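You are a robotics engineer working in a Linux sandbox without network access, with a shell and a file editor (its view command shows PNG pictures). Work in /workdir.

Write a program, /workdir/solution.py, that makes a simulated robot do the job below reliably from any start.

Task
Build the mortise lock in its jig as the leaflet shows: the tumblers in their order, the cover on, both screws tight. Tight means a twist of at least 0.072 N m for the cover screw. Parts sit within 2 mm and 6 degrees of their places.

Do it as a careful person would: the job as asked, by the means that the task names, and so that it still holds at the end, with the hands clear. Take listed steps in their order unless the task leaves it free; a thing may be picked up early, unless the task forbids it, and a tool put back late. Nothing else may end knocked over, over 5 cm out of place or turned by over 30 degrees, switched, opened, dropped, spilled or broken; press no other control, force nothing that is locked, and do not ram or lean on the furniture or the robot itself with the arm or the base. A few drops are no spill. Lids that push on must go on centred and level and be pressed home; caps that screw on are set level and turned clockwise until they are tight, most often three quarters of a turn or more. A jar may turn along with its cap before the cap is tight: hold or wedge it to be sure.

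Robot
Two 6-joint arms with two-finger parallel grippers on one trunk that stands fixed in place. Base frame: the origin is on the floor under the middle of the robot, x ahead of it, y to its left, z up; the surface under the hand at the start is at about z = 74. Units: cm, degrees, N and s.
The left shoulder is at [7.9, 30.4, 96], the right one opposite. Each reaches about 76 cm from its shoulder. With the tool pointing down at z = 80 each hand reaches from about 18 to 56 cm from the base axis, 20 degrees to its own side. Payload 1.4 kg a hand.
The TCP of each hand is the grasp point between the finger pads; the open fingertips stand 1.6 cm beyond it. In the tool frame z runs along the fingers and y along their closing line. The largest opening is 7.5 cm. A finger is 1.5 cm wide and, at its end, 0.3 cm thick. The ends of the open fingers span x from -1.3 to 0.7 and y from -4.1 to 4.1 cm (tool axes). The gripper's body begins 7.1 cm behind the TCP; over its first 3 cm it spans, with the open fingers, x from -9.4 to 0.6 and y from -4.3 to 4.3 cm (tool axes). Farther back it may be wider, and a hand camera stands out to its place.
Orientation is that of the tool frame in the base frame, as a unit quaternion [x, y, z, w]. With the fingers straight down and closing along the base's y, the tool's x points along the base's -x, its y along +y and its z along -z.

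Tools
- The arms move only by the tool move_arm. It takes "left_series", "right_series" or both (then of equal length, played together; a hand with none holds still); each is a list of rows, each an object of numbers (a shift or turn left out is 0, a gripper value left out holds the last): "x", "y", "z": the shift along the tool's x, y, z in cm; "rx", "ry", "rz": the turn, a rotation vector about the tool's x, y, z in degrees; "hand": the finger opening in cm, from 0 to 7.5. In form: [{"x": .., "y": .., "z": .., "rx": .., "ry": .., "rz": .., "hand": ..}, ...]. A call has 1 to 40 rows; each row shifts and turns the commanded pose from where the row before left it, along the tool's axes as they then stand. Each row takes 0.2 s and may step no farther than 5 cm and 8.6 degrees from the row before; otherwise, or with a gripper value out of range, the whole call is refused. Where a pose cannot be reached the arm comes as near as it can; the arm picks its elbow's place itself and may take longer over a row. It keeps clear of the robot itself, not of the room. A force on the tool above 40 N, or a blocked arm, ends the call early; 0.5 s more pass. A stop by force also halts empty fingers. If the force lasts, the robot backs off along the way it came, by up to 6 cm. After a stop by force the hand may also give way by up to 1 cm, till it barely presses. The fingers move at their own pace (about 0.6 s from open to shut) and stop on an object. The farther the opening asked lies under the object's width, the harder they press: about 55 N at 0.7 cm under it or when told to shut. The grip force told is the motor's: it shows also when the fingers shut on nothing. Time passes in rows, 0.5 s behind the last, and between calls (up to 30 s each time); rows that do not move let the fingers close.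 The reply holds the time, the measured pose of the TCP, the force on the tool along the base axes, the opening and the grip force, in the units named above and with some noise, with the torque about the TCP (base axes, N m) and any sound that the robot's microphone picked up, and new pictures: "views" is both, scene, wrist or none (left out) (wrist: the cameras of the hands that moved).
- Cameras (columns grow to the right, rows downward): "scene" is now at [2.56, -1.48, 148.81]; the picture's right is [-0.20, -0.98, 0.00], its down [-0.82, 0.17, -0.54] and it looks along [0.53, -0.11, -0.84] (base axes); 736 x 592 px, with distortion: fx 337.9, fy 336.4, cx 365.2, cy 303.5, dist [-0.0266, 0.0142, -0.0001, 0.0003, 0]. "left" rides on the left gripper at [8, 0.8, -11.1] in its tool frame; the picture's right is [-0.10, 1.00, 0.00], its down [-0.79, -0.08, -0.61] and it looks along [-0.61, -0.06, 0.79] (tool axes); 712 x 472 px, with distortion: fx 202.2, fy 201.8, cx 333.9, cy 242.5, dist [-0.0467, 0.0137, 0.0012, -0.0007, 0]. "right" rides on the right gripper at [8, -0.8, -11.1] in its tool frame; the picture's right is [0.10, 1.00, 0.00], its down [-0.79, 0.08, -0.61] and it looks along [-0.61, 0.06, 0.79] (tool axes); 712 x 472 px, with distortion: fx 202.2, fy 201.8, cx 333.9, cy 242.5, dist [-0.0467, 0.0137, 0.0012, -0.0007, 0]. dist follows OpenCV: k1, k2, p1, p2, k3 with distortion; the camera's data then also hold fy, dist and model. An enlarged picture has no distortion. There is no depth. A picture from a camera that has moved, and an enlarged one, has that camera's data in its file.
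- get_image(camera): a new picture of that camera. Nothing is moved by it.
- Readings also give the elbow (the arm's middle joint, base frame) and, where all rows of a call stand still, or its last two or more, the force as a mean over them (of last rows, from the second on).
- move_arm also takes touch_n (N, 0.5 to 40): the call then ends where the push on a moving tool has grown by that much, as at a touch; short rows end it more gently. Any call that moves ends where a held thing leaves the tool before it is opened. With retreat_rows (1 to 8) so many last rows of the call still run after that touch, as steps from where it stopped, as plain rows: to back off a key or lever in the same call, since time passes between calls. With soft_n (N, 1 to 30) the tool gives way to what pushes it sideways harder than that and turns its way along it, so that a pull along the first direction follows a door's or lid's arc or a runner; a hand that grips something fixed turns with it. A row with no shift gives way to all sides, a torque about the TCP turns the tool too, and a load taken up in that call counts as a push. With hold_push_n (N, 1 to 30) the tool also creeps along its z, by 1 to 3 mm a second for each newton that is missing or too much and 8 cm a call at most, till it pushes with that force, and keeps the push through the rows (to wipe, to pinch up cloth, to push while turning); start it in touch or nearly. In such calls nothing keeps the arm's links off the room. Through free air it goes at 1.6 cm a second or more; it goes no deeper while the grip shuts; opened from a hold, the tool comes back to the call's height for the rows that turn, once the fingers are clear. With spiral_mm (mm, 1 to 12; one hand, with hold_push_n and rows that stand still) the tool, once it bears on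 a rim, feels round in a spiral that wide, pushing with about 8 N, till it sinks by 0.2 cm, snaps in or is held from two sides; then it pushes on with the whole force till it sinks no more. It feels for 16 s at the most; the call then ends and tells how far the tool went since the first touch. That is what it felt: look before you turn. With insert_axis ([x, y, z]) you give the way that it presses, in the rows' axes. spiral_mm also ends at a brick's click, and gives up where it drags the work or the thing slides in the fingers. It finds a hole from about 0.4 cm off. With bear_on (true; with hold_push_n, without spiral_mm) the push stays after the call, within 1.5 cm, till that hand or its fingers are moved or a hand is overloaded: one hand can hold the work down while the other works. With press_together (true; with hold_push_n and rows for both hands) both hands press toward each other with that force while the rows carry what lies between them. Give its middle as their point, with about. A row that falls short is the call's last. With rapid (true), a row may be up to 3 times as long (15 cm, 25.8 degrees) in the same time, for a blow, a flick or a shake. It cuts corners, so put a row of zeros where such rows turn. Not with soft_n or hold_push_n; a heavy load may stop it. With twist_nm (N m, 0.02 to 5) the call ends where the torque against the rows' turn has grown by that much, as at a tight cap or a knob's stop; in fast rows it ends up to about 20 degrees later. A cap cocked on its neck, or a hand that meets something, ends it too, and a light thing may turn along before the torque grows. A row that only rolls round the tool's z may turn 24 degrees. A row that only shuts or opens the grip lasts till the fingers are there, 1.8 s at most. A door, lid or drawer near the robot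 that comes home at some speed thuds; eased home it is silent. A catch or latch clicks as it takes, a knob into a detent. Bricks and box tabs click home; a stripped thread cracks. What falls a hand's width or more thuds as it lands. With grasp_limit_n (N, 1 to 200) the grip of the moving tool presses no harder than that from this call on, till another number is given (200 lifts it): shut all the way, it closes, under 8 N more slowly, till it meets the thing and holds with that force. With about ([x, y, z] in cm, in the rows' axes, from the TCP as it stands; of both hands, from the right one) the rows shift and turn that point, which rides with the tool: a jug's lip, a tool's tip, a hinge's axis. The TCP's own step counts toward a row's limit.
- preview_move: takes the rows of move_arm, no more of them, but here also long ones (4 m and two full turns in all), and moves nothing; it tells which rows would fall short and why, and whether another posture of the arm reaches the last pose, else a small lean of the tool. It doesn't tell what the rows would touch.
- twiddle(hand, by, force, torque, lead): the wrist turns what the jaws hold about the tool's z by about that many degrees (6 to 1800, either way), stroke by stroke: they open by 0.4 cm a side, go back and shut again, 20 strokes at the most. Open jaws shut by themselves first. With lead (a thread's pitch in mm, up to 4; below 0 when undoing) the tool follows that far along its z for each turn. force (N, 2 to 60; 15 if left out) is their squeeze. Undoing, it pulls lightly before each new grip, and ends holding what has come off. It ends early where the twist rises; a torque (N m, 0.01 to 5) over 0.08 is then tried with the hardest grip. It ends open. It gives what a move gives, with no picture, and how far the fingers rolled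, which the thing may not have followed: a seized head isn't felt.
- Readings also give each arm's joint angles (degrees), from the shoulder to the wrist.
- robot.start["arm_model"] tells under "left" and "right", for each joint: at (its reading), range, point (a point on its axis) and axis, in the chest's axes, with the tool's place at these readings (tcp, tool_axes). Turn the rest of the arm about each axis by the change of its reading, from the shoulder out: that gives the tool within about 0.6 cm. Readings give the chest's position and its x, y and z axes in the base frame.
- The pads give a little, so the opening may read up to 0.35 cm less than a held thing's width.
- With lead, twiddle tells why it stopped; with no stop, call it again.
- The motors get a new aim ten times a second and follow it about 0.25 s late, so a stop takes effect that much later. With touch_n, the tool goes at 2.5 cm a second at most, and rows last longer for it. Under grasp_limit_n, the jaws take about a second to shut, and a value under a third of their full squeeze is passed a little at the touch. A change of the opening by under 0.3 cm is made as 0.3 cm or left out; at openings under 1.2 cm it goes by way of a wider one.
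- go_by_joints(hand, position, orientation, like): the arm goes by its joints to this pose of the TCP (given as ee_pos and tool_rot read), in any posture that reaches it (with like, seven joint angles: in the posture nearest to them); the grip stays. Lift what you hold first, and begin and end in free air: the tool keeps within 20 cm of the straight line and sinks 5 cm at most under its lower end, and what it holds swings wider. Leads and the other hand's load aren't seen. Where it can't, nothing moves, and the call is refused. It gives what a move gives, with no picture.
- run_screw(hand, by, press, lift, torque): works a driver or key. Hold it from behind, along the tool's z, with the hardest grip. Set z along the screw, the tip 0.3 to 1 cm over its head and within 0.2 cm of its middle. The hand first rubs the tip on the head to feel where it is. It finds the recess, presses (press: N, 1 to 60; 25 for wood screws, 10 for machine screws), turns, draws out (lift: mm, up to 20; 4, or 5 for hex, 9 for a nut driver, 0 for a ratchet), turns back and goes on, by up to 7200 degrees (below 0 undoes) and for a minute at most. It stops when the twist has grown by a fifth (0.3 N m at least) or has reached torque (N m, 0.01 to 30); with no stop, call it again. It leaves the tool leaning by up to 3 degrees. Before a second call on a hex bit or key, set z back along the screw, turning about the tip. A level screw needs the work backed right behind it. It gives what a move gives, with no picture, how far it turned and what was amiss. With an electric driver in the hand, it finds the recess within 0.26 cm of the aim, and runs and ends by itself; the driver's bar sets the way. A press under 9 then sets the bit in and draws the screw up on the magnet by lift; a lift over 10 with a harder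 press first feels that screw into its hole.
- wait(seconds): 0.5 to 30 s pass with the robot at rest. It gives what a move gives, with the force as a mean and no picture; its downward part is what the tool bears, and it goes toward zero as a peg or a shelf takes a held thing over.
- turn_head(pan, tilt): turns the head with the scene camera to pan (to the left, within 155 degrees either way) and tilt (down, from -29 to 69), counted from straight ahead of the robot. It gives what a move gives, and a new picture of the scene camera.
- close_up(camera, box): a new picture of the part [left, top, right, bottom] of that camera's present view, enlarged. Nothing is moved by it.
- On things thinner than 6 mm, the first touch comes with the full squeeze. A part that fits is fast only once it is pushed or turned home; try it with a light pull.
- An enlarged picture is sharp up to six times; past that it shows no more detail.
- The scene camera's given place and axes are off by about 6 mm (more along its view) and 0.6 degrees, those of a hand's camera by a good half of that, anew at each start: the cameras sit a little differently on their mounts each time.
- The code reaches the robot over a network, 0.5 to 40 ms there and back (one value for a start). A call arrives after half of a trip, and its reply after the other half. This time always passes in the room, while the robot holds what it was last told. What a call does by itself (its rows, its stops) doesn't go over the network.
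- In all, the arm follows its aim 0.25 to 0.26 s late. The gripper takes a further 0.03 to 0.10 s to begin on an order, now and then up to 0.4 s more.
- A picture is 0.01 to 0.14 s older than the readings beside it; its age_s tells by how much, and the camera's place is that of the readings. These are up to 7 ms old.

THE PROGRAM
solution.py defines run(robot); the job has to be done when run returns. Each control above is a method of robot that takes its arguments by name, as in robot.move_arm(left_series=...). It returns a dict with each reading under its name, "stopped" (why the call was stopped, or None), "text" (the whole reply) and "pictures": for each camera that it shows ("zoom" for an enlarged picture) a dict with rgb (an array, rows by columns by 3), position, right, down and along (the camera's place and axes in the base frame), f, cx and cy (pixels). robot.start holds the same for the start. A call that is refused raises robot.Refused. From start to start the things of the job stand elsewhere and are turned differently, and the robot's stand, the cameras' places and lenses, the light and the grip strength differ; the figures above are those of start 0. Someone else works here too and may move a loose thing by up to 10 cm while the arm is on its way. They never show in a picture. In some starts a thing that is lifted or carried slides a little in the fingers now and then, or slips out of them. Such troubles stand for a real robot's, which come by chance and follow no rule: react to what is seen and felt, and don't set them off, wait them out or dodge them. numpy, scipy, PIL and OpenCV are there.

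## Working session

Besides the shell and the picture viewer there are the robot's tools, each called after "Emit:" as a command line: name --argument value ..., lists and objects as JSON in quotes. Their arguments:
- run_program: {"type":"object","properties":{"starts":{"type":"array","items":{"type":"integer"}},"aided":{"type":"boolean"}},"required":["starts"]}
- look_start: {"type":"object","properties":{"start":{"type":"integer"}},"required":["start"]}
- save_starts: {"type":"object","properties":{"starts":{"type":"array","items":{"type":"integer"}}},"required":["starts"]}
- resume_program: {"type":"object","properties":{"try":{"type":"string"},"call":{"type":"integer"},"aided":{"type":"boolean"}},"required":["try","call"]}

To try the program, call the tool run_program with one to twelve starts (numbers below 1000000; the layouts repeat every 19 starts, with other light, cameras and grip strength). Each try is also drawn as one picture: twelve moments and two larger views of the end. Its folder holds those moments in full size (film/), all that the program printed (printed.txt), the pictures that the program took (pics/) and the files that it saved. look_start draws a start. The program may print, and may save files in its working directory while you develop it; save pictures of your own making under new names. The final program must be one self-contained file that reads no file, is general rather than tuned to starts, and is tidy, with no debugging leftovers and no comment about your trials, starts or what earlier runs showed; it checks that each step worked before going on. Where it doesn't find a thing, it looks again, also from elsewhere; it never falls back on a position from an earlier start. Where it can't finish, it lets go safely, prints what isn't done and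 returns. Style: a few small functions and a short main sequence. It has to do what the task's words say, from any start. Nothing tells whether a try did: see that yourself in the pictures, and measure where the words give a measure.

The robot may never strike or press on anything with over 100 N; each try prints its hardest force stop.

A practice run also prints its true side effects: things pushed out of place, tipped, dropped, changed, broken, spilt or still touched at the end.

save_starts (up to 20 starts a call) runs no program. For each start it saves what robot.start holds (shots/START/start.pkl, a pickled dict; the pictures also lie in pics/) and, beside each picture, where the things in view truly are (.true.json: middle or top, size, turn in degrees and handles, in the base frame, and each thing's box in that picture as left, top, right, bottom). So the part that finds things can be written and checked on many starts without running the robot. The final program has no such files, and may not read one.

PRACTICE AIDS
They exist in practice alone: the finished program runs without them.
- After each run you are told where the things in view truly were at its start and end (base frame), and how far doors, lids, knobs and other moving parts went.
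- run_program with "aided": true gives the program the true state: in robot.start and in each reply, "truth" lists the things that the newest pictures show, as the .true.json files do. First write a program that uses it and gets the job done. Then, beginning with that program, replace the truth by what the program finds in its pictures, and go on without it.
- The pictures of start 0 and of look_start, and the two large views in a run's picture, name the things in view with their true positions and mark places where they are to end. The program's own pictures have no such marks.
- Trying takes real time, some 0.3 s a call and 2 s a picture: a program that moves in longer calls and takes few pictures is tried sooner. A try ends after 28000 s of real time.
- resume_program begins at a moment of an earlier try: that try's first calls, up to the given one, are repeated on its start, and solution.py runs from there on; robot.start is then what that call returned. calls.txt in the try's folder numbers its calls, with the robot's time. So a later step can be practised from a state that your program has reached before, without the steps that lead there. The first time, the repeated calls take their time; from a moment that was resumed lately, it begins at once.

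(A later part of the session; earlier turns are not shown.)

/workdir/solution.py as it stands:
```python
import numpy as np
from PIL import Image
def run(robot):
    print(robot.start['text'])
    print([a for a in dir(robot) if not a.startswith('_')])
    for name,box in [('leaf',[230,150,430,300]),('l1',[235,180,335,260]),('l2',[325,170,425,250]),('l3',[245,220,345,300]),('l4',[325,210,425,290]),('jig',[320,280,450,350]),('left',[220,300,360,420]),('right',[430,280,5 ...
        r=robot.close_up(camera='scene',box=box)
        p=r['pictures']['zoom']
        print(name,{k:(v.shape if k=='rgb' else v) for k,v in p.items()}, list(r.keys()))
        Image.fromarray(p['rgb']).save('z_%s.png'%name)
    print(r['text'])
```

View /tmp/s0.png

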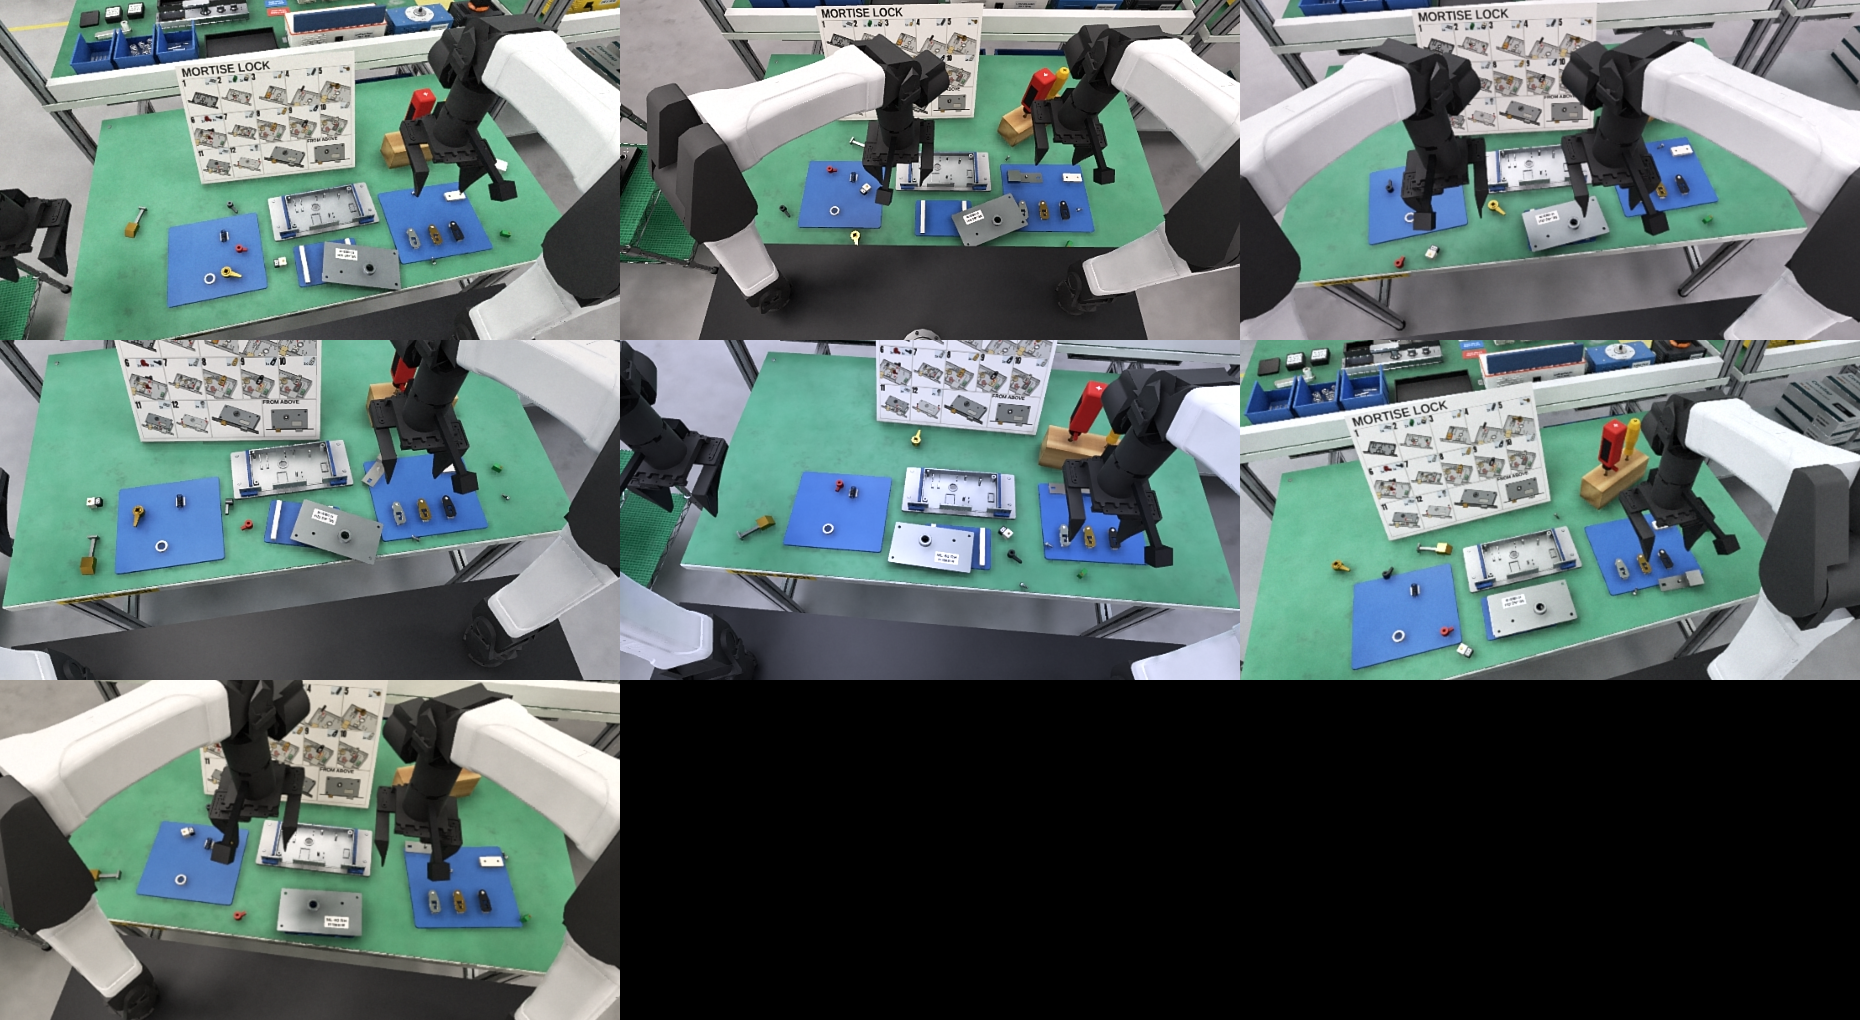

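View /tmp/s1.png

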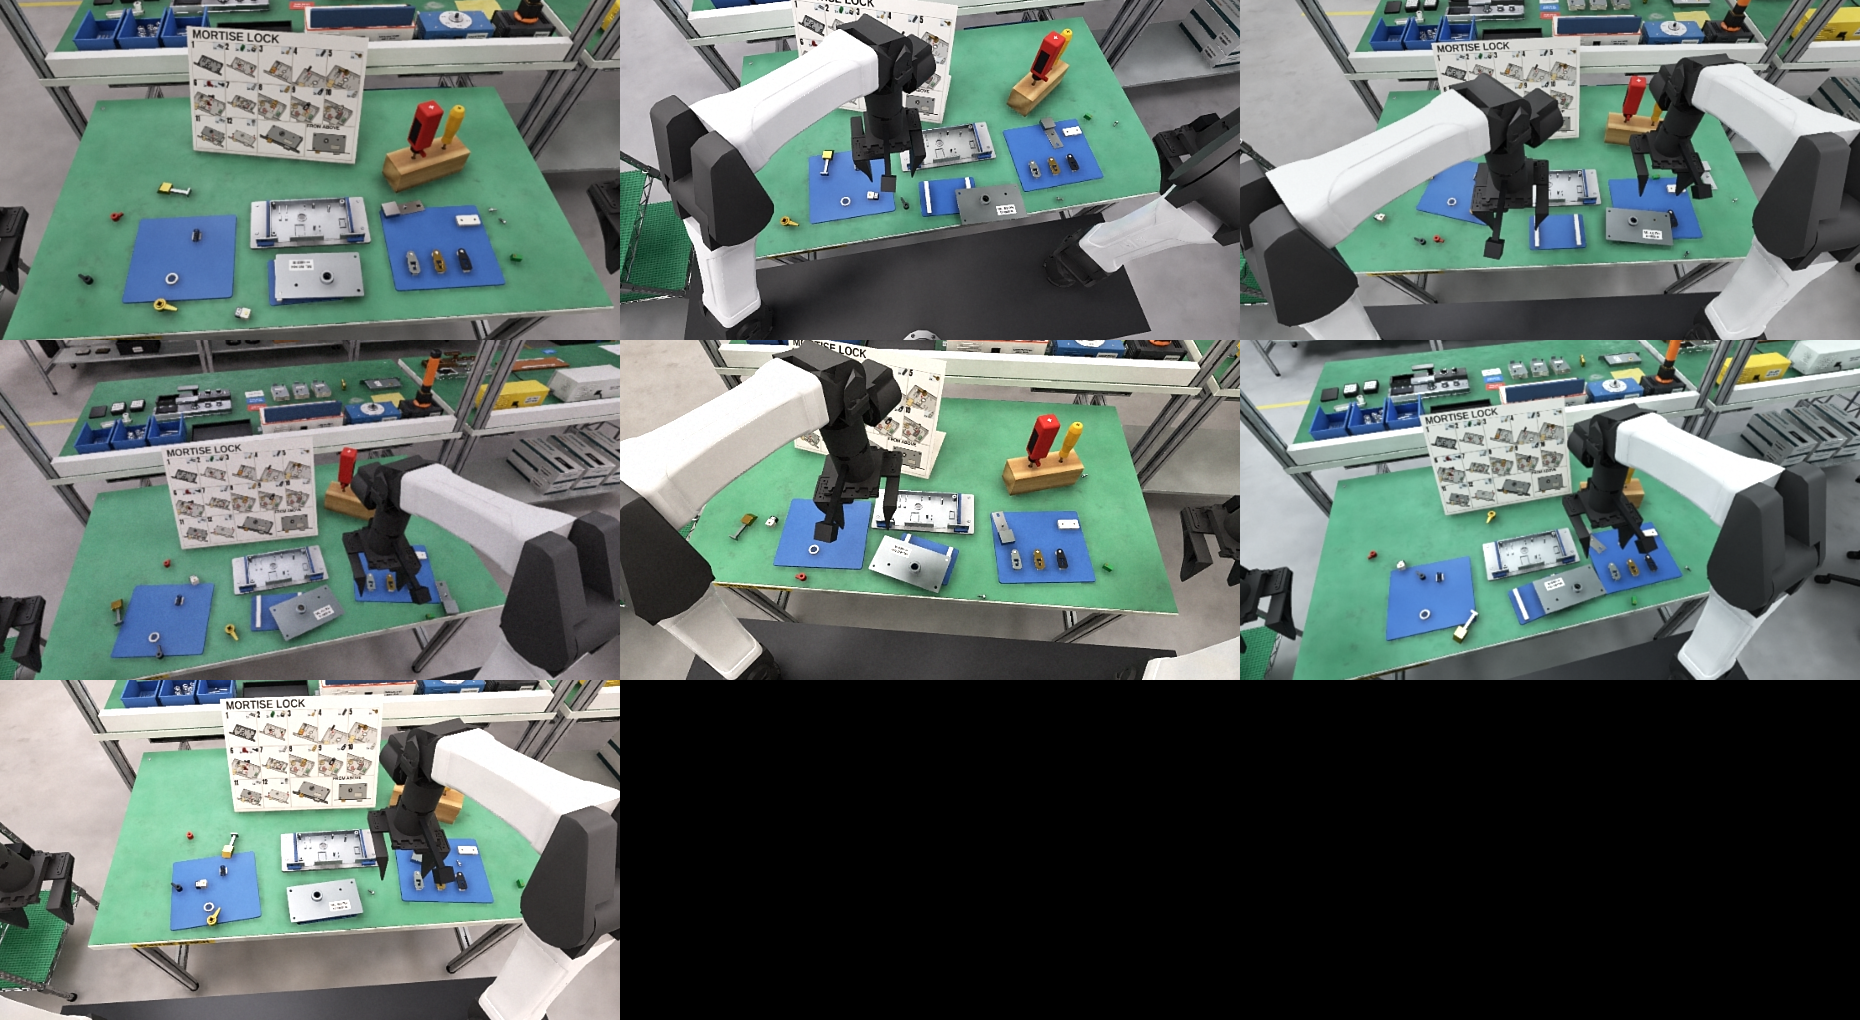

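View /tmp/s2.png

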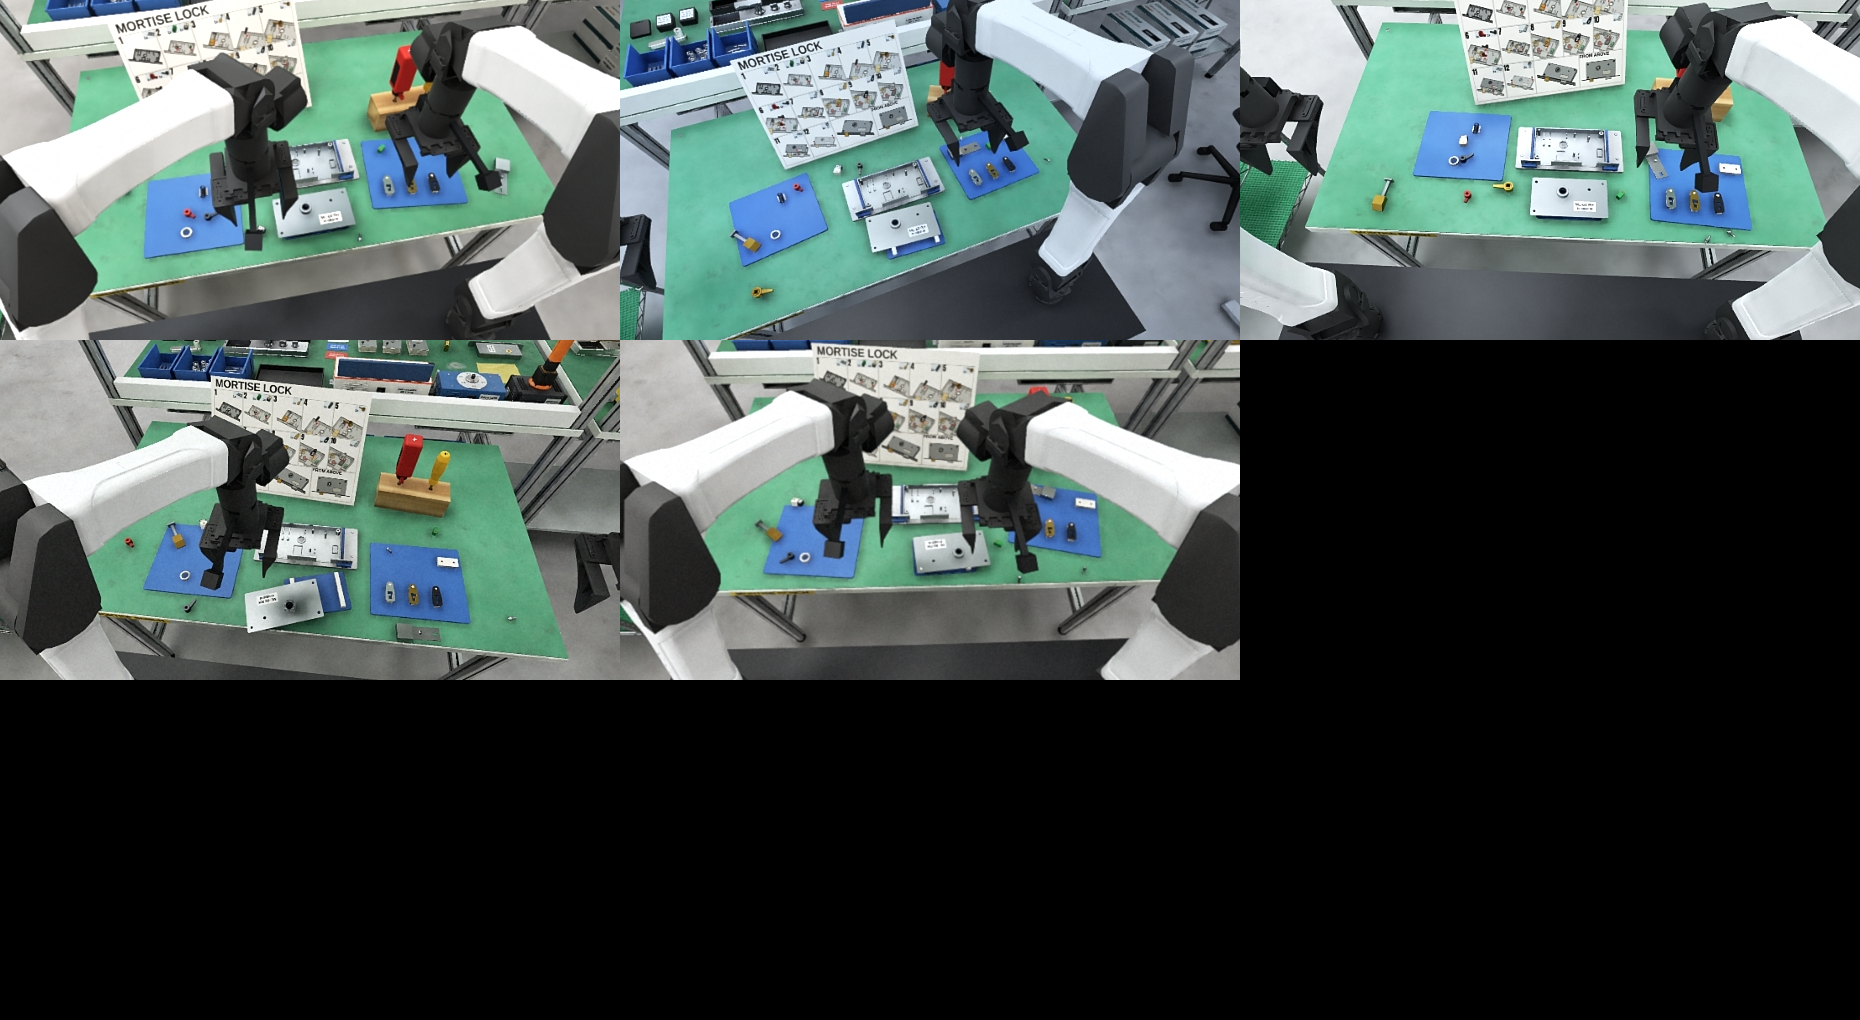

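View /workdir/runs/004_start0/film.png

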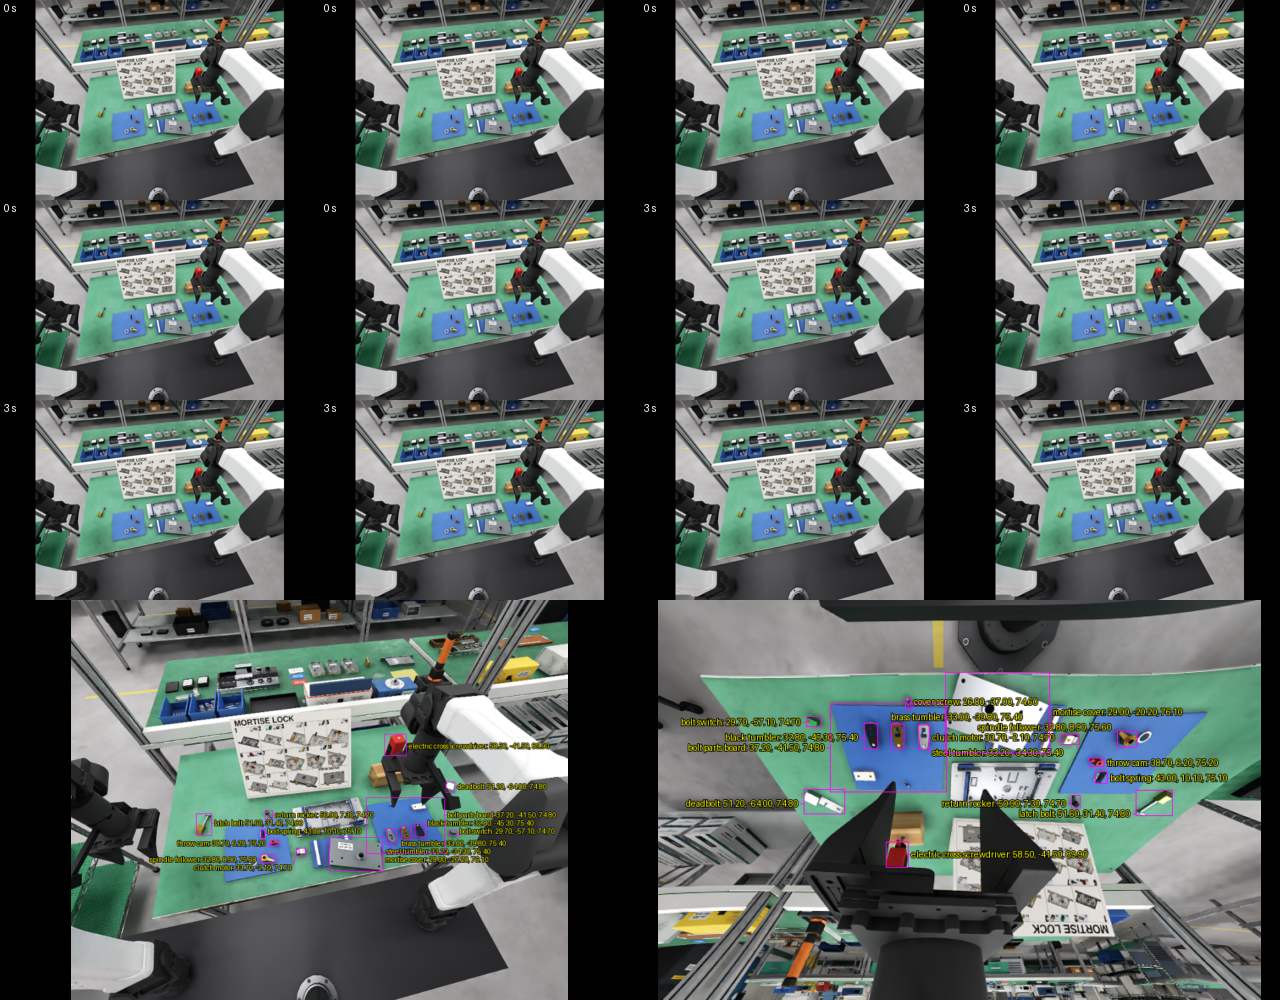

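```bash
mkdir -p /workdir/dev && cd /workdir/dev; pip list 2>/dev/null | head -50; which gcc g++ cc; cat > base0.py <<'EOF'
import numpy as np, time, pickle, cv2
from scipy.spatial.transform import Rotation as Rot
DOWN=np.diag([-1.,1,-1])
def Rz(a): return Rot.from_euler('z',a,degrees=True).as_matrix()
def Ry(a): return Rot.from_euler('y',a,degrees=True).as_matrix()
def Rx(a): return Rot.from_euler('x',a,degrees=True).as_matrix()
class X:
    def __init__(s,robot):
        s.r=robot; s.last=dict(robot.start); s.log=[]; s.n=0
        s.cmd={h:s.pose(h) for h in('left','right')}
    def pose(s,h): return np.array(s.last[h+'_ee_pos']),Rot.from_quat(s.last[h+'_tool_rot']).as_matrix()
    def call(s,name,**k):
        t=time.time(); r=getattr(s.r,name)(**k); s.dt=time.time()-t
        s.last.update({a:b for a,b in r.items() if a!='pictures'}); return r
    def go(s,h,p,R,hand=None,step=3.0,still=0,**k):
        p0,R0=s.cmd[h]; p=np.array(p,float)
        rv=Rot.from_matrix(R0.T@R).as_rotvec(degrees=True)
        n=int(max(1,np.ceil(np.linalg.norm(p-p0)/step),np.ceil(np.linalg.norm(rv)/7)))
        rows=[];Rc=R0
        for i in range(n):
            d=Rc.T@(p-p0)/n
            row=dict(x=d[0],y=d[1],z=d[2],rx=rv[0]/n,ry=rv[1]/n,rz=rv[2]/n)
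            if hand is not None: row['hand']=hand
            rows.append({a:float(b) for a,b in row.items()}); Rc=Rc@Rot.from_rotvec(rv/n,degrees=True).as_matrix()
        rows+=[{'x':0.0}]*still
        for i in range(0,len(rows),40):
            r=s.call('move_arm',**{h+'_series':rows[i:i+40]},**k)
        s.cmd[h]=(p,R); return r
    def show(s,h,tag=''):
        p,R=s.pose(h);pc,Rc=s.cmd[h]
        print(tag,'t=%.1f'%s.last['clock'],'cmd',pc.round(2),'err',(p-pc).round(2),'rot',Rot.from_matrix(R@Rc.T).as_rotvec(degrees=True).round(2),'F',s.last[h+'_ft_force'],'w',s.last[h+'_gripper_width'],'q',s.last[h+'_joint angles'],s.last['stopped'],'dt %.2f'%s.dt)
    def zoom(s,cam,box,tag):
        r=s.call('close_up',camera=cam,box=[int(b) for b in box]); p=r['pictures']['zoom']; s.keep(p,tag,cam); return p
    def full(s,cam,tag):
        r=s.call('get_image',camera=cam); p=r['pictures'][cam]; s.keep(p,tag,cam); return p
    def keep(s,p,tag,cam):
        s.n+=1
        s.log.append(dict(tag=tag,cam=cam,n=s.n,pic={k:v for k,v in p.items() if k!='rgb'},last={k:v for k,v in s.last.items() if k not in('pictures',)},cmd=dict(s.cmd)))
        cv2.imwrite('p_%s.png'%tag,p['rgb'][...,::-1]); pickle.dump(s.log,open('log.pkl','wb'))
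    def campose(s,h):
        c=s.r.start['pictures'][h]; p0=np.array(s.r.start[h+'_ee_pos']);R0=Rot.from_quat(s.r.start[h+'_tool_rot']).as_matrix()
        C=np.stack([c['right'],c['down'],c['along']],1); p,R=s.pose(h)
        return p+R@R0.T@(c['position']-p0), R@R0.T@C, c
    def zoom_at(s,h,P,mag,tag):
        o,C,c=s.campose(h); v=C.T@(np.array(P)-o); x,y=v[:2]/v[2]; r2=x*x+y*y; d=1+c['dist'][0]*r2+c['dist'][1]*r2*r2
        u,w=c['cx']+c['f']*x*d,c['cy']+c['f']*y*d; H,W=c['rgb'].shape[:2]
        a,b=W/mag/2,H/mag/2; u=np.clip(u,a,W-a); w=np.clip(w,b,H-b)
        return s.zoom(h,[u-a,w-b,u+a,w+b],tag)
EOF
cat base0.py - > ../solution.py <<'EOF'
def run(robot):
    x=X(robot); h='right'
    x.dt=0; x.show(h,'start')
    r=x.go(h,[45,-20,92],DOWN); x.show(h); print(r['text'])
    x.go(h,[50,-5,86],DOWN); x.show(h)
    for i in range(2): x.call('wait',seconds=1); x.show(h,'wait')
    x.go(h,[50,-5,86],DOWN); x.show(h,'zero')
    x.full(h,'full0'); print('pic',x.dt)
    x.zoom_at(h,[50,-5,75],2,'z0'); print('zoom',x.dt)
    for ax in range(3):
        p=np.array([50,-5,86.])
        for d in [.1]*8+[-.1]*12+[.1]*4:
            p[ax]+=d; x.go(h,p.copy(),DOWN); x.show(h,'ax%d'%ax)
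    x.go(h,[50,-5,81],DOWN,hand=2); x.show(h)
    x.full(h,'full1'); x.zoom_at(h,[50,-5,80],3,'z1')
    x.go(h,[50,-5,81],DOWN,hand=0,still=4); x.show(h)
    x.zoom_at(h,[50,-5,80],6,'z2')
    x.full('scene','sc')
    x.zoom('scene',[310,200,440,330],'sc1')
EOF
```

```text
which: no gcc in (/usr/local/sbin:/usr/local/bin:/usr/sbin:/usr/bin:/sbin:/bin)
which: no g++ in (/usr/local/sbin:/usr/local/bin:/usr/sbin:/usr/bin:/sbin:/bin)
which: no cc in (/usr/local/sbin:/usr/local/bin:/usr/sbin:/usr/bin:/sbin:/bin)
```

Emit:
run_program --starts '[7]' --aided true

```text
start 7: the program ran to its end; ended at 66 s after 86 calls; force stops 0; side effects: none; picture: runs/005_start7/film.png
truly, at the start (base frame, cm): latch bolt middle [61.3, 26.9, 74.8], turned 165.0 degrees; bolt spring middle [48.0, 20.1, 75.1], turned -90.0 degrees; spindle follower middle [31.9, 24.2, 75.1], turned 69.0 degrees; return rocker middle [39.2, 42.2, 74.7], turned -121.0 degrees; throw cam middle [54.4, 38.9, 74.7], turned -45.0 degrees; clutch motor middle [30.0, 9.3, 74.7], turned 163.0 degrees; deadbolt middle [52.7, -26.9, 75.2], turned -170.0 degrees; brass tumbler middle [38.7, -31.5, 75.4], turned -90.0 degrees; black tumbler middle [38.7, -37.0, 75.4], turned -90.0 degrees; steel tumbler middle [38.7, -26.0, 75.4], turned -90.0 degrees; bolt switch middle [38.7, -48.6, 74.7], turned 166.0 degrees; mortise cover middle [36.9, -6.0, 76.2], turned 88.0 degrees; cover screw middle [48.4, -49.2, 74.3], turned 88.0 degrees; cover screw middle [51.5, -48.2, 74.3], turned -146.0 degrees; latch parts board middle [43.5, 22.5, 74.5], turned -90.0 degrees; bolt parts board middle [43.0, -33.0, 74.8], turned -90.0 degrees
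truly, at the end (base frame, cm): latch bolt middle [61.3, 26.9, 74.8], turned 165.0 degrees; bolt spring middle [48.0, 20.1, 75.1], turned -90.0 degrees; spindle follower middle [31.9, 24.2, 75.1], turned 69.0 degrees; return rocker middle [39.2, 42.2, 74.7], turned -121.0 degrees; throw cam middle [54.4, 38.9, 74.7], turned -45.0 degrees; clutch motor middle [30.0, 9.3, 74.7], turned 163.0 degrees; deadbolt middle [52.7, -26.9, 75.2], turned -170.0 degrees; brass tumbler middle [38.7, -31.5, 75.4], turned -90.0 degrees; steel tumbler middle [38.7, -26.0, 75.4], turned -90.0 degrees; bolt switch middle [38.7, -48.6, 74.7], turned 166.0 degrees; mortise cover middle [36.9, -6.0, 76.2], turned 88.0 degrees; cover screw middle [48.4, -49.2, 74.3], turned 88.0 degrees; cover screw middle [51.5, -48.2, 74.3], turned -146.0 degrees; mortise case middle [50.4, -5.0, 76.0], turned -90.0 degrees; cover plate rest middle [36.7, -3.2, 74.7], turned -88.0 degrees; way bar (green end pushed in: it drives in; red: o middle [62.3, -30.5, 84.8], slid to 0.5 (shut -0.5, open 0.5)
truly, parts that move: way bar (green end pushed in: it drives in; red: o slides from -5 (shut) to 5 (open) mm: 5 at the start, 5 to 5 on the way, 5 at the end
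.4, 0.8] w 7.49 q [23.5, 62.5, 0.0, 31.3, 85.5, 89.7, 23.6] None dt 0.50
ax2 t=53.8 cmd [50.  -5.  86.4] err [-2.16 -4.8   1.7 ] rot [ 0.34 -0.23 -0.11] F [2.8, 0.9, -0.5] w 7.49 q [23.5, 62.4, 0.0, 32.4, 84.9, 89.7, 23.6] None dt 0.77
ax2 t=54.6 cmd [50.  -5.  86.3] err [-2.19 -4.81  1.63] rot [ 0.34  0.   -0.11] F [-3.1, -0.4, -0.1] w 7.49 q [23.5, 62.5, 0.0, 32.7, 84.6, 89.7, 23.6] None dt 0.40
ax2 t=55.4 cmd [50.  -5.  86.2] err [-2.16 -4.73  1.67] rot [ 0.34 -0.23 -0.11] F [5.0, 2.6, 0.4] w 7.49 q [23.6, 62.4, 0.0, 33.0, 84.2, 89.7, 23.7] None dt 0.41
ax2 t=56.1 cmd [50.  -5.  86.1] err [-2.15 -4.78  1.73] rot [ 0.34 -0.11 -0.11] F [1.5, 0.5, 1.0] w 7.49 q [23.5, 62.5, 0.0, 33.0, 84.3, 89.7, 23.6] None dt 0.39
ax2 t=56.9 cmd [50. -5. 86.] err [-2.12 -4.75  1.82] rot [ 0.34 -0.23 -0.11] F [1.8, 0.5, 0.2] w 7.49 q [23.5, 62.4, 0.0, 33.0, 84.2, 89.7, 23.6] None dt 0.42
ax2 t=57.6 cmd [50.  -5.  85.9] err [-2.13 -4.78  1.63] rot [ 0.34 -0.11 -0.11] F [2.7, 0.9, 0.5] w 7.49 q [23.5, 62.4, 0.0, 33.8, 83.6, 89.7, 23.6] None dt 0.42
ax2 t=58.4 cmd [50.  -5.  85.8] err [-2.09 -4.83  1.64] rot [ 0.46 -0.11 -0.23] F [6.5, 3.7, 0.5] w 7.49 q [23.4, 62.3, 0.0, 34.1, 83.3, 89.7, 23.6] None dt 0.39
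ax2 t=59.1 cmd [50.  -5.  85.7] err [-2.14 -4.75  1.55] rot [ 0.34  0.   -0.11] F [3.4, 1.6, 0.4] w 7.49 q [23.5, 62.4, 0.0, 34.5, 83.0, 89.7, 23.6] None dt 0.66
ax2 t=59.8 cmd [50.  -5.  85.6] err [-2.22 -4.82  1.3 ] rot [ 0.23  0.34 -0.11] F [4.1, 1.6, 0.3] w 7.49 q [23.5, 62.3, 0.0, 35.4, 82.4, 89.7, 23.6] None dt 0.39
ax2 t=60.6 cmd [50.  -5.  85.7] err [-2.24 -4.83  1.2 ] rot [ 0.23  0.34 -0.11] F [-0.6, -0.5, -0.9] w 7.49 q [23.5, 62.4, 0.0, 35.4, 82.5, 89.7, 23.6] None dt 0.41
ax2 t=61.3 cmd [50.  -5.  85.8] err [-2.26 -4.83  1.12] rot [ 0.11  0.34 -0.11] F [-1.2, -0.5, 0.0] w 7.49 q [23.5, 62.4, 0.0, 35.3, 82.6, 89.7, 23.6] None dt 0.39
ax2 t=62.0 cmd [50.  -5.  85.9] err [-2.25 -4.83  1.03] rot [ 0.11  0.34 -0.11] F [-1.2, -0.5, -1.3] w 7.49 q [23.5, 62.4, 0.0, 35.3, 82.6, 89.7, 23.6] None dt 0.43
ax2 t=62.8 cmd [50. -5. 86.] err [-2.29 -4.84  0.98] rot [ 0.11  0.34 -0.11] F [0.1, -0.9, -0.7] w 7.49 q [23.5, 62.3, 0.0, 35.2, 82.8, 89.7, 23.6] None dt 0.43
 t=63.7 cmd [50. -5. 81.] err [-1.9  -4.72  1.82] rot [ 0.46 -0.34 -0.23] F [-1.0, -0.2, 1.1] w 1.95 q [23.5, 62.0, 0.0, 45.1, 72.3, 89.8, 23.7] None dt 0.57
 t=65.6 cmd [50. -5. 81.] err [-1.91 -4.71  1.83] rot [ 0.57 -0.34 -0.23] F [3.0, 1.0, 0.7] w 0.0 q [23.5, 62.0, 0.0, 45.2, 72.3, 89.7, 23.6] None dt 1.08
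```

```bash
cd /workdir; cat runs/005*/printed.txt | cut -c1-200 | sed 's/None//; s/  */ /g' | awk '{ if ($1 ~ /^ax/) {sub(/ w .*dt/," dt"); print} else print}' | head -120
```

```text
start t=0.0 cmd [ 24.25 -48.57 101.41] err [0. 0. 0.] rot [0. 0. 0.] F [-0.1, 0.3, 0.3] w 7.49 q [-39.2, 4.5, 0.0, 92.1, 83.0, 90.4, -39.0] dt 0.00
 t=3.2 cmd [ 45. -20. 92.] err [-0.03 -0.02 0.17] rot [ 0.23 -0.46 0. ] F [-4.7, -2.1, -1.7] w 7.49 q [12.9, 40.4, 0.0, 63.1, 76.1, 89.8, 12.9] dt 1.95
clock: 3.2
left_ee_pos: [28.18, 43.81, 96.08]
left_tool_rot: [-0.003, 1.0, 0.004, -0.003]
left_ft_force: [-0.3, -0.2, -0.4]
left_ft_torque: [0.0, -0.02, 0.02]
left_gripper_width: 7.49
left_gripper_force: 0.0
left_joint angles: [-27.1, 6.2, 0.0, 102.5, 71.4, 90.6, -26.8]
left_elbow: [10.29, 32.2, 122.2]
right_ee_pos: [44.97, -20.02, 92.17]
right_tool_rot: [0.0, 1.0, 0.002, 0.004]
right_ft_force: [-4.7, -2.1, -1.7]
right_ft_torque: [0.06, -0.01, 0.03]
right_gripper_width: 7.49
right_gripper_force: 0.0
right_joint angles: [12.9, 40.4, 0.0, 63.1, 76.1, 89.8, 12.9]
right_elbow: [24.62, -25.7, 116.09]
right joints allow a turn about the tool's z of: [100.0, -130.0]
chest position: [-0.01, 0.0, 96.02]
chest axes: [[1.0, 0.0, 0.0], [0.0, 1.0, 0.0], [0.0, 0.0, 1.0]]
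head pan, tilt: [-3.3, 53.1]
 t=4.7 cmd [50. -5. 86.] err [-1.65 -4.68 2.22] rot [ 0.57 -0.57 0.34] F [-0.9, -1.0, 0.2] w 7.49 q [23.4, 65.4, 0.0, 26.3, 87.6, 89.7, 23.1] dt 0.94
wait t=6.2 cmd [50. -5. 86.] err [-1.65 -4.68 2.22] rot [ 0.57 -0.57 0.34] F [-1.4, -0.5, 0.8] w 7.49 q [23.4, 65.4, 0.0, 26.3, 87.5, 89.7, 23.1] dt 0.85
wait t=7.8 cmd [50. -5. 86.] err [-1.65 -4.67 2.21] rot [ 0.57 -0.57 0.34] F [-0.7, 0.0, -0.8] w 7.49 q [23.4, 65.4, 0.0, 26.3, 87.5, 89.7, 23.1] dt 1.18
zero t=8.5 cmd [50. -5. 86.] err [-1.66 -4.67 2.21] rot [ 0.57 -0.57 0.34] F [-0.5, -0.5, 0.0] w 7.49 q [23.4, 65.4, 0.0, 26.3, 87.5, 89.7, 23.1] dt 0.48
pic 0.8398096561431885
zoom 0.5776474475860596
ax0 t=9.4 cmd [50.1 -5. 86. ] err [-1.75 -4.72 2.14] rot [ 0.46 -0.34 0.23] F [-5.0, -2.1, -0.7] dt 0.51
ax0 t=10.1 cmd [50.2 -5. 86. ] err [-1.82 -4.71 2.15] rot [ 0.57 -0.46 0.23] F [-1.0, -1.6, -0.2] dt 0.45
ax0 t=10.8 cmd [50.3 -5. 86. ] err [-1.85 -4.73 2.13] rot [ 0.46 -0.46 0.23] F [-5.5, -1.7, 0.2] dt 0.47
ax0 t=11.6 cmd [50.4 -5. 86. ] err [-1.93 -4.7 2.15] rot [ 0.57 -0.46 0.23] F [-2.7, -1.9, -0.6] dt 0.46
ax0 t=12.3 cmd [50.5 -5. 86. ] err [-1.97 -4.69 2.17] rot [ 0.57 -0.57 0.11] F [-1.4, -0.4, 0.4] dt 0.76
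ax0 t=13.1 cmd [50.6 -5. 86. ] err [-2.08 -4.7 2.17] rot [ 0.57 -0.57 0.11] F [-1.6, -0.4, 0.1] dt 0.42
ax0 t=13.8 cmd [50.7 -5. 86. ] err [-2.17 -4.74 2.15] rot [ 0.57 -0.57 0.11] F [-5.8, -2.4, -0.6] dt 0.46
ax0 t=14.5 cmd [50.8 -5. 86. ] err [-2.24 -4.74 2.17] rot [ 0.57 -0.69 0.11] F [-2.2, -1.2, 0.3] dt 0.49
ax0 t=15.3 cmd [50.7 -5. 86. ] err [-2.14 -4.73 2.17] rot [ 0.57 -0.69 0.11] F [-2.0, -0.8, -0.1] dt 0.46
ax0 t=16.0 cmd [50.6 -5. 86. ] err [-2.03 -4.7 2.1 ] rot [ 0.57 -0.69 0.11] F [0.9, 0.8, 0.9] dt 0.46
ax0 t=16.7 cmd [50.5 -5. 86. ] err [-2.19 -4.82 1.48] rot [0.23 0.23 0.11] F [2.2, 1.5, 0.1] dt 0.53
ax0 t=17.5 cmd [50.4 -5. 86. ] err [-2.17 -4.8 1.24] rot [0.11 0.34 0.11] F [3.4, 1.8, 0.5] dt 0.81
ax0 t=18.2 cmd [50.3 -5. 86. ] err [-2.2 -4.83 1.05] rot [0. 0.57 0.11] F [3.7, 1.6, 0.5] dt 0.45
ax0 t=18.9 cmd [50.2 -5. 86. ] err [-2.23 -4.88 1.1 ] rot [0. 0.57 0.11] F [4.0, 1.9, 0.5] dt 0.47
ax0 t=19.7 cmd [50.1 -5. 86. ] err [-2.2 -4.84 1.09] rot [0. 0.57 0.11] F [5.7, 1.9, 0.4] dt 0.46
ax0 t=20.4 cmd [50. -5. 86.] err [-2.23 -4.91 1.11] rot [0. 0.57 0.11] F [5.6, 1.8, 0.0] dt 0.46
ax0 t=21.2 cmd [49.9 -5. 86. ] err [-2.21 -4.92 1.14] rot [0. 0.57 0. ] F [3.9, 2.1, -0.5] dt 0.46
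ax0 t=21.9 cmd [49.8 -5. 86. ] err [-2.2 -4.98 1.03] rot [0. 0.69 0. ] F [4.4, 1.4, 0.4] dt 0.44
ax0 t=22.6 cmd [49.7 -5. 86. ] err [-2.13 -4.99 1.05] rot [0. 0.57 0. ] F [3.7, 0.2, 0.7] dt 0.80
ax0 t=23.4 cmd [49.6 -5. 86. ] err [-2.08 -5.01 1.07] rot [0. 0.57 0. ] F [5.1, 1.2, -0.7] dt 0.41
ax0 t=24.1 cmd [49.7 -5. 86. ] err [-2.23 -4.97 1.05] rot [0. 0.69 0. ] F [-2.3, -1.1, -1.6] dt 0.42
ax0 t=24.9 cmd [49.8 -5. 86. ] err [-2.2 -4.91 1.24] rot [0.11 0.34 0. ] F [-1.3, -1.1, -1.3] dt 0.42
ax0 t=25.6 cmd [49.9 -5. 86. ] err [-2.07 -4.87 1.58] rot [ 0.34 -0.23 -0.11] F [1.3, 1.2, -0.4] dt 0.40
ax0 t=26.3 cmd [50. -5. 86.] err [-2.13 -4.89 1.65] rot [ 0.34 -0.23 -0.11] F [-4.2, -2.8, -0.6] dt 0.41
ax1 t=27.1 cmd [50. -4.9 86. ] err [-2.01 -4.84 1.94] rot [ 0.57 -0.69 0. ] F [0.8, -0.4, -0.5] dt 0.41
ax1 t=27.8 cmd [50. -4.8 86. ] err [-2.03 -4.94 1.92] rot [ 0.57 -0.57 0. ] F [-3.0, -1.5, -0.8] dt 0.69
ax1 t=28.5 cmd [50. -4.7 86. ] err [-1.93 -4.97 2.11] rot [ 0.69 -0.92 0. ] F [-0.3, -0.7, 0.5] dt 0.40
ax1 t=29.3 cmd [50. -4.6 86. ] err [-1.89 -5. 2.15] rot [ 0.69 -0.92 0. ] F [-4.5, -1.7, -0.5] dt 0.41
ax1 t=30.1 cmd [50. -4.5 86. ] err [-1.93 -5. 2.16] rot [ 0.69 -0.8 0. ] F [-7.5, -3.2, -1.1] dt 0.44
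ax1 t=30.9 cmd [50. -4.4 86. ] err [-1.9 -5.08 2.16] rot [ 0.69 -0.92 0. ] F [-4.2, -3.0, -1.1] dt 0.41
ax1 t=31.6 cmd [50. -4.3 86. ] err [-1.83 -4.94 2.18] rot [ 0.8 -1.03 0.11] F [1.7, -0.4, -0.8] dt 0.46
ax1 t=32.3 cmd [50. -4.2 86. ] err [-1.87 -4.99 2.16] rot [ 0.8 -1.03 0.11] F [-3.0, -1.1, -0.3] dt 0.41
ax1 t=33.2 cmd [50. -4.3 86. ] err [-1.96 -4.93 2.06] rot [ 0.69 -0.69 0.11] F [-6.5, -2.5, -1.5] dt 0.77
ax1 t=33.9 cmd [50. -4.4 86. ] err [-1.94 -4.85 2.09] rot [ 0.69 -0.8 0.11] F [0.5, 0.7, 0.6] dt 0.45
ax1 t=34.6 cmd [50. -4.5 86. ] err [-1.98 -4.8 2. ] rot [ 0.57 -0.57 0. ] F [2.2, 0.5, 0.9] dt 0.42
ax1 t=35.4 cmd [50. -4.6 86. ] err [-2.13 -4.87 1.59] rot [ 0.34 0. -0.11] F [-3.6, -1.4, -1.4] dt 0.42
ax1 t=36.1 cmd [50. -4.7 86. ] err [-2.15 -4.78 1.51] rot [ 0.34 0. -0.11] F [3.5, 0.8, -0.1] dt 0.40
ax1 t=36.9 cmd [50. -4.8 86. ] err [-2.25 -4.84 1.21] rot [ 0.23 0.34 -0.23] F [-1.1, 0.3, -0.5] dt 0.41
ax1 t=37.6 cmd [50. -4.9 86. ] err [-2.26 -4.75 1.12] rot [ 0.11 0.34 -0.23] F [7.3, 3.5, 1.1] dt 0.39
ax1 t=38.3 cmd [50. -5. 86.] err [-2.28 -4.68 1.09] rot [ 0.11 0.46 -0.23] F [3.8, 1.8, 0.4] dt 0.65
ax1 t=39.1 cmd [50. -5.1 86. ] err [-2.28 -4.58 1.09] rot [ 0.11 0.46 -0.23] F [4.1, 2.1, 0.4] dt 0.38
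ax1 t=39.8 cmd [50. -5.2 86. ] err [-2.28 -4.61 1.03] rot [ 0.11 0.46 -0.23] F [3.1, 2.0, 0.3] dt 0.39
ax1 t=40.5 cmd [50. -5.3 86. ] err [-2.29 -4.58 1.04] rot [ 0.11 0.46 -0.23] F [3.4, 1.7, 1.0] dt 0.40
ax1 t=41.3 cmd [50. -5.4 86. ] err [-2.31 -4.57 1.04] rot [ 0.11 0.57 -0.23] F [4.1, 2.4, 0.0] dt 0.40
ax1 t=42.0 cmd [50. -5.3 86. ] err [-2.32 -4.66 1.03] rot [ 0.11 0.57 -0.23] F [1.5, 1.5, -0.4] dt 0.40
ax1 t=42.8 cmd [50. -5.2 86. ] err [-2.31 -4.76 1.04] rot [ 0.11 0.57 -0.23] F [2.1, 1.7, -1.1] dt 0.40
ax1 t=43.5 cmd [50. -5.1 86. ] err [-2.33 -4.84 1.04] rot [ 0.11 0.57 -0.23] F [-0.6, 0.4, -1.0] dt 0.67
ax1 t=44.2 cmd [50. -5. 86.] err [-2.31 -4.88 1.1 ] rot [ 0.11 0.57 -0.23] F [-2.0, -0.2, -0.8] dt 0.39
ax2 t=45.0 cmd [50. -5. 86.1] err [-2.33 -4.75 1.07] rot [0.23 0.34 0. ] F [-3.7, -1.0, -2.0] dt 0.39
ax2 t=45.7 cmd [50. -5. 86.2] err [-2.24 -4.89 1.12] rot [ 0.23 0.23 -0.23] F [-5.3, -2.0, -2.6] dt 0.40
ax2 t=46.5 cmd [50. -5. 86.3] err [-2.18 -4.8 1.32] rot [ 0.34 0. -0.11] F [-2.2, -0.3, -1.3] dt 0.38
ax2 t=47.2 cmd [50. -5. 86.4] err [-2.19 -4.83 1.32] rot [ 0.34 0.11 -0.11] F [-4.3, -1.2, -1.1] dt 0.37
ax2 t=47.9 cmd [50. -5. 86.5] err [-2.05 -4.78 1.71] rot [ 0.46 -0.34 -0.23] F [-4.0, -1.7, -2.0] dt 0.36
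ax2 t=48.7 cmd [50. -5. 86.6] err [-2.13 -4.78 1.64] rot [ 0.46 -0.34 -0.11] F [-2.4, -1.3, -0.9] dt 0.64
ax2 t=49.6 cmd [50. -5. 86.7] err [-2.11 -4.65 1.83] rot [ 0.57 -0.57 0. ] F [2.5, 0.8, 0.4] dt 0.50
ax2 t=50.5 cmd [50. -5. 86.8] err [-2.09 -4.76 1.71] rot [ 0.46 -0.46 -0.11] F [-2.9, -2.0, -1.4] dt 0.44
ax2 t=51.4 cmd [50. -5. 86.7] err [-2.13 -4.78 1.8 ] rot [ 0.46 -0.46 -0.11] F [-5.9, -2.9, -1.4] dt 0.52
ax2 t=52.1 cmd [50. -5. 86.6] err [-2.11 -4.77 1.91] rot [ 0.46 -0.46 -0.11] F [-2.4, -1.6, -0.6] dt 0.40
ax2 t=53.1 cmd [50. -5. 86.5] err [-2.08 -4.72 1.98] rot [ 0.57 -0.46 -0.11] F [5.0, 2.4, 0.8] dt 0.50
ax2 t=53.8 cmd [50. -5. 86.4] err [-2.16 -4.8 1.7 ] rot [ 0.34 -0.23 -0.11] F [2.8, 0.9, -0.5] dt 0.77
ax2 t=54.6 cmd [50. -5. 86.3] err [-2.19 -4.81 1.63] rot [ 0.34 0. -0.11] F [-3.1, -0.4, -0.1] dt 0.40
ax2 t=55.4 cmd [50. -5. 86.2] err [-2.16 -4.73 1.67] rot [ 0.34 -0.23 -0.11] F [5.0, 2.6, 0.4] dt 0.41
ax2 t=56.1 cmd [50. -5. 86.1] err [-2.15 -4.78 1.73] rot [ 0.34 -0.11 -0.11] F [1.5, 0.5, 1.0] dt 0.39
ax2 t=56.9 cmd [50. -5. 86.] err [-2.12 -4.75 1.82] rot [ 0.34 -0.23 -0.11] F [1.8, 0.5, 0.2] dt 0.42
ax2 t=57.6 cmd [50. -5. 85.9] err [-2.13 -4.78 1.63] rot [ 0.34 -0.11 -0.11] F [2.7, 0.9, 0.5] dt 0.42
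ax2 t=58.4 cmd [50. -5. 85.8] err [-2.09 -4.83 1.64] rot [ 0.46 -0.11 -0.23] F [6.5, 3.7, 0.5] dt 0.39
ax2 t=59.1 cmd [50. -5. 85.7] err [-2.14 -4.75 1.55] rot [ 0.34 0. -0.11] F [3.4, 1.6, 0.4] dt 0.66
ax2 t=59.8 cmd [50. -5. 85.6] err [-2.22 -4.82 1.3 ] rot [ 0.23 0.34 -0.11] F [4.1, 1.6, 0.3] dt 0.39
ax2 t=60.6 cmd [50. -5. 85.7] err [-2.24 -4.83 1.2 ] rot [ 0.23 0.34 -0.11] F [-0.6, -0.5, -0.9] dt 0.41
ax2 t=61.3 cmd [50. -5. 85.8] err [-2.26 -4.83 1.12] rot [ 0.11 0.34 -0.11] F [-1.2, -0.5, 0.0] dt 0.39
ax2 t=62.0 cmd [50. -5. 85.9] err [-2.25 -4.83 1.03] rot [ 0.11 0.34 -0.11] F [-1.2, -0.5, -1.3] dt 0.43
ax2 t=62.8 cmd [50. -5. 86.] err [-2.29 -4.84 0.98] rot [ 0.11 0.34 -0.11] F [0.1, -0.9, -0.7] dt 0.43
 t=63.7 cmd [50. -5. 81.] err [-1.9 -4.72 1.82] rot [ 0.46 -0.34 -0.23] F [-1.0, -0.2, 1.1] w 1.95 q [23.5, 62.0, 0.0, 45.1, 72.3, 89.8, 23.7] dt 0.57
 t=65.6 cmd [50. -5. 81.] err [-1.91 -4.71 1.83] rot [ 0.57 -0.34 -0.23] F [3.0, 1.0, 0.7] w 0.0 q [23.5, 62.0, 0.0, 45.2, 72.3, 89.7, 23.6] dt 1.08
```

```bash
cd /workdir/dev; cat > sheet.py <<'EOF'
#!/usr/bin/env python3
import sys,cv2,numpy as np
def sheet(ims,out,cols=2,w=None,labels=None):
    ims=[cv2.imread(i) if isinstance(i,str) else i for i in ims]
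    if w: ims=[cv2.resize(m,(w,int(m.shape[0]*w/m.shape[1])),interpolation=cv2.INTER_AREA) for m in ims]
    H=max(m.shape[0] for m in ims);W=max(m.shape[1] for m in ims)
    S=np.zeros((H*((len(ims)+cols-1)//cols),W*min(cols,len(ims)),3),np.uint8)
    for i,m in enumerate(ims):
        S[(i//cols)*H:(i//cols)*H+m.shape[0],(i%cols)*W:(i%cols)*W+m.shape[1]]=m
        if labels: cv2.putText(S,str(labels[i]),((i%cols)*W+4,(i//cols)*H+14),0,.45,(0,255,255),1,cv2.LINE_AA)
    cv2.imwrite(out,S)
if __name__=='__main__':
    a=sys.argv[1:]; sheet(a[2:],'/tmp/a.png',int(a[0]),int(a[1]) or None,[x.split('/')[-1][:-4] for x in a[2:]])
EOF
chmod +x sheet.py; cd ../runs/005*; /workdir/dev/sheet.py 2 0 p_full1.png p_z1.png p_z2.png p_sc1.png; python3 -c "import torch" ; python3 -c "import numba"; python3 -c "import matplotlib; print('mpl')"; python3 -c "import sklearn"; python3 --version
```

```text
Python 3.13.15Traceback (most recent call last):
  File "<string>", line 1, in <module>
    import torch
ModuleNotFoundError: No module named 'torch'
Traceback (most recent call last):
  File "<string>", line 1, in <module>
    import numba
ModuleNotFoundError: No module named 'numba'
Traceback (most recent call last):
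  File "<string>", line 1, in <module>
    import matplotlib; print('mpl')
    ^^^^^^^^^^^^^^^^^
ModuleNotFoundError: No module named 'matplotlib'
Traceback (most recent call last):
  File "<string>", line 1, in <module>
    import sklearn
ModuleNotFoundError: No module named 'sklearn'
```

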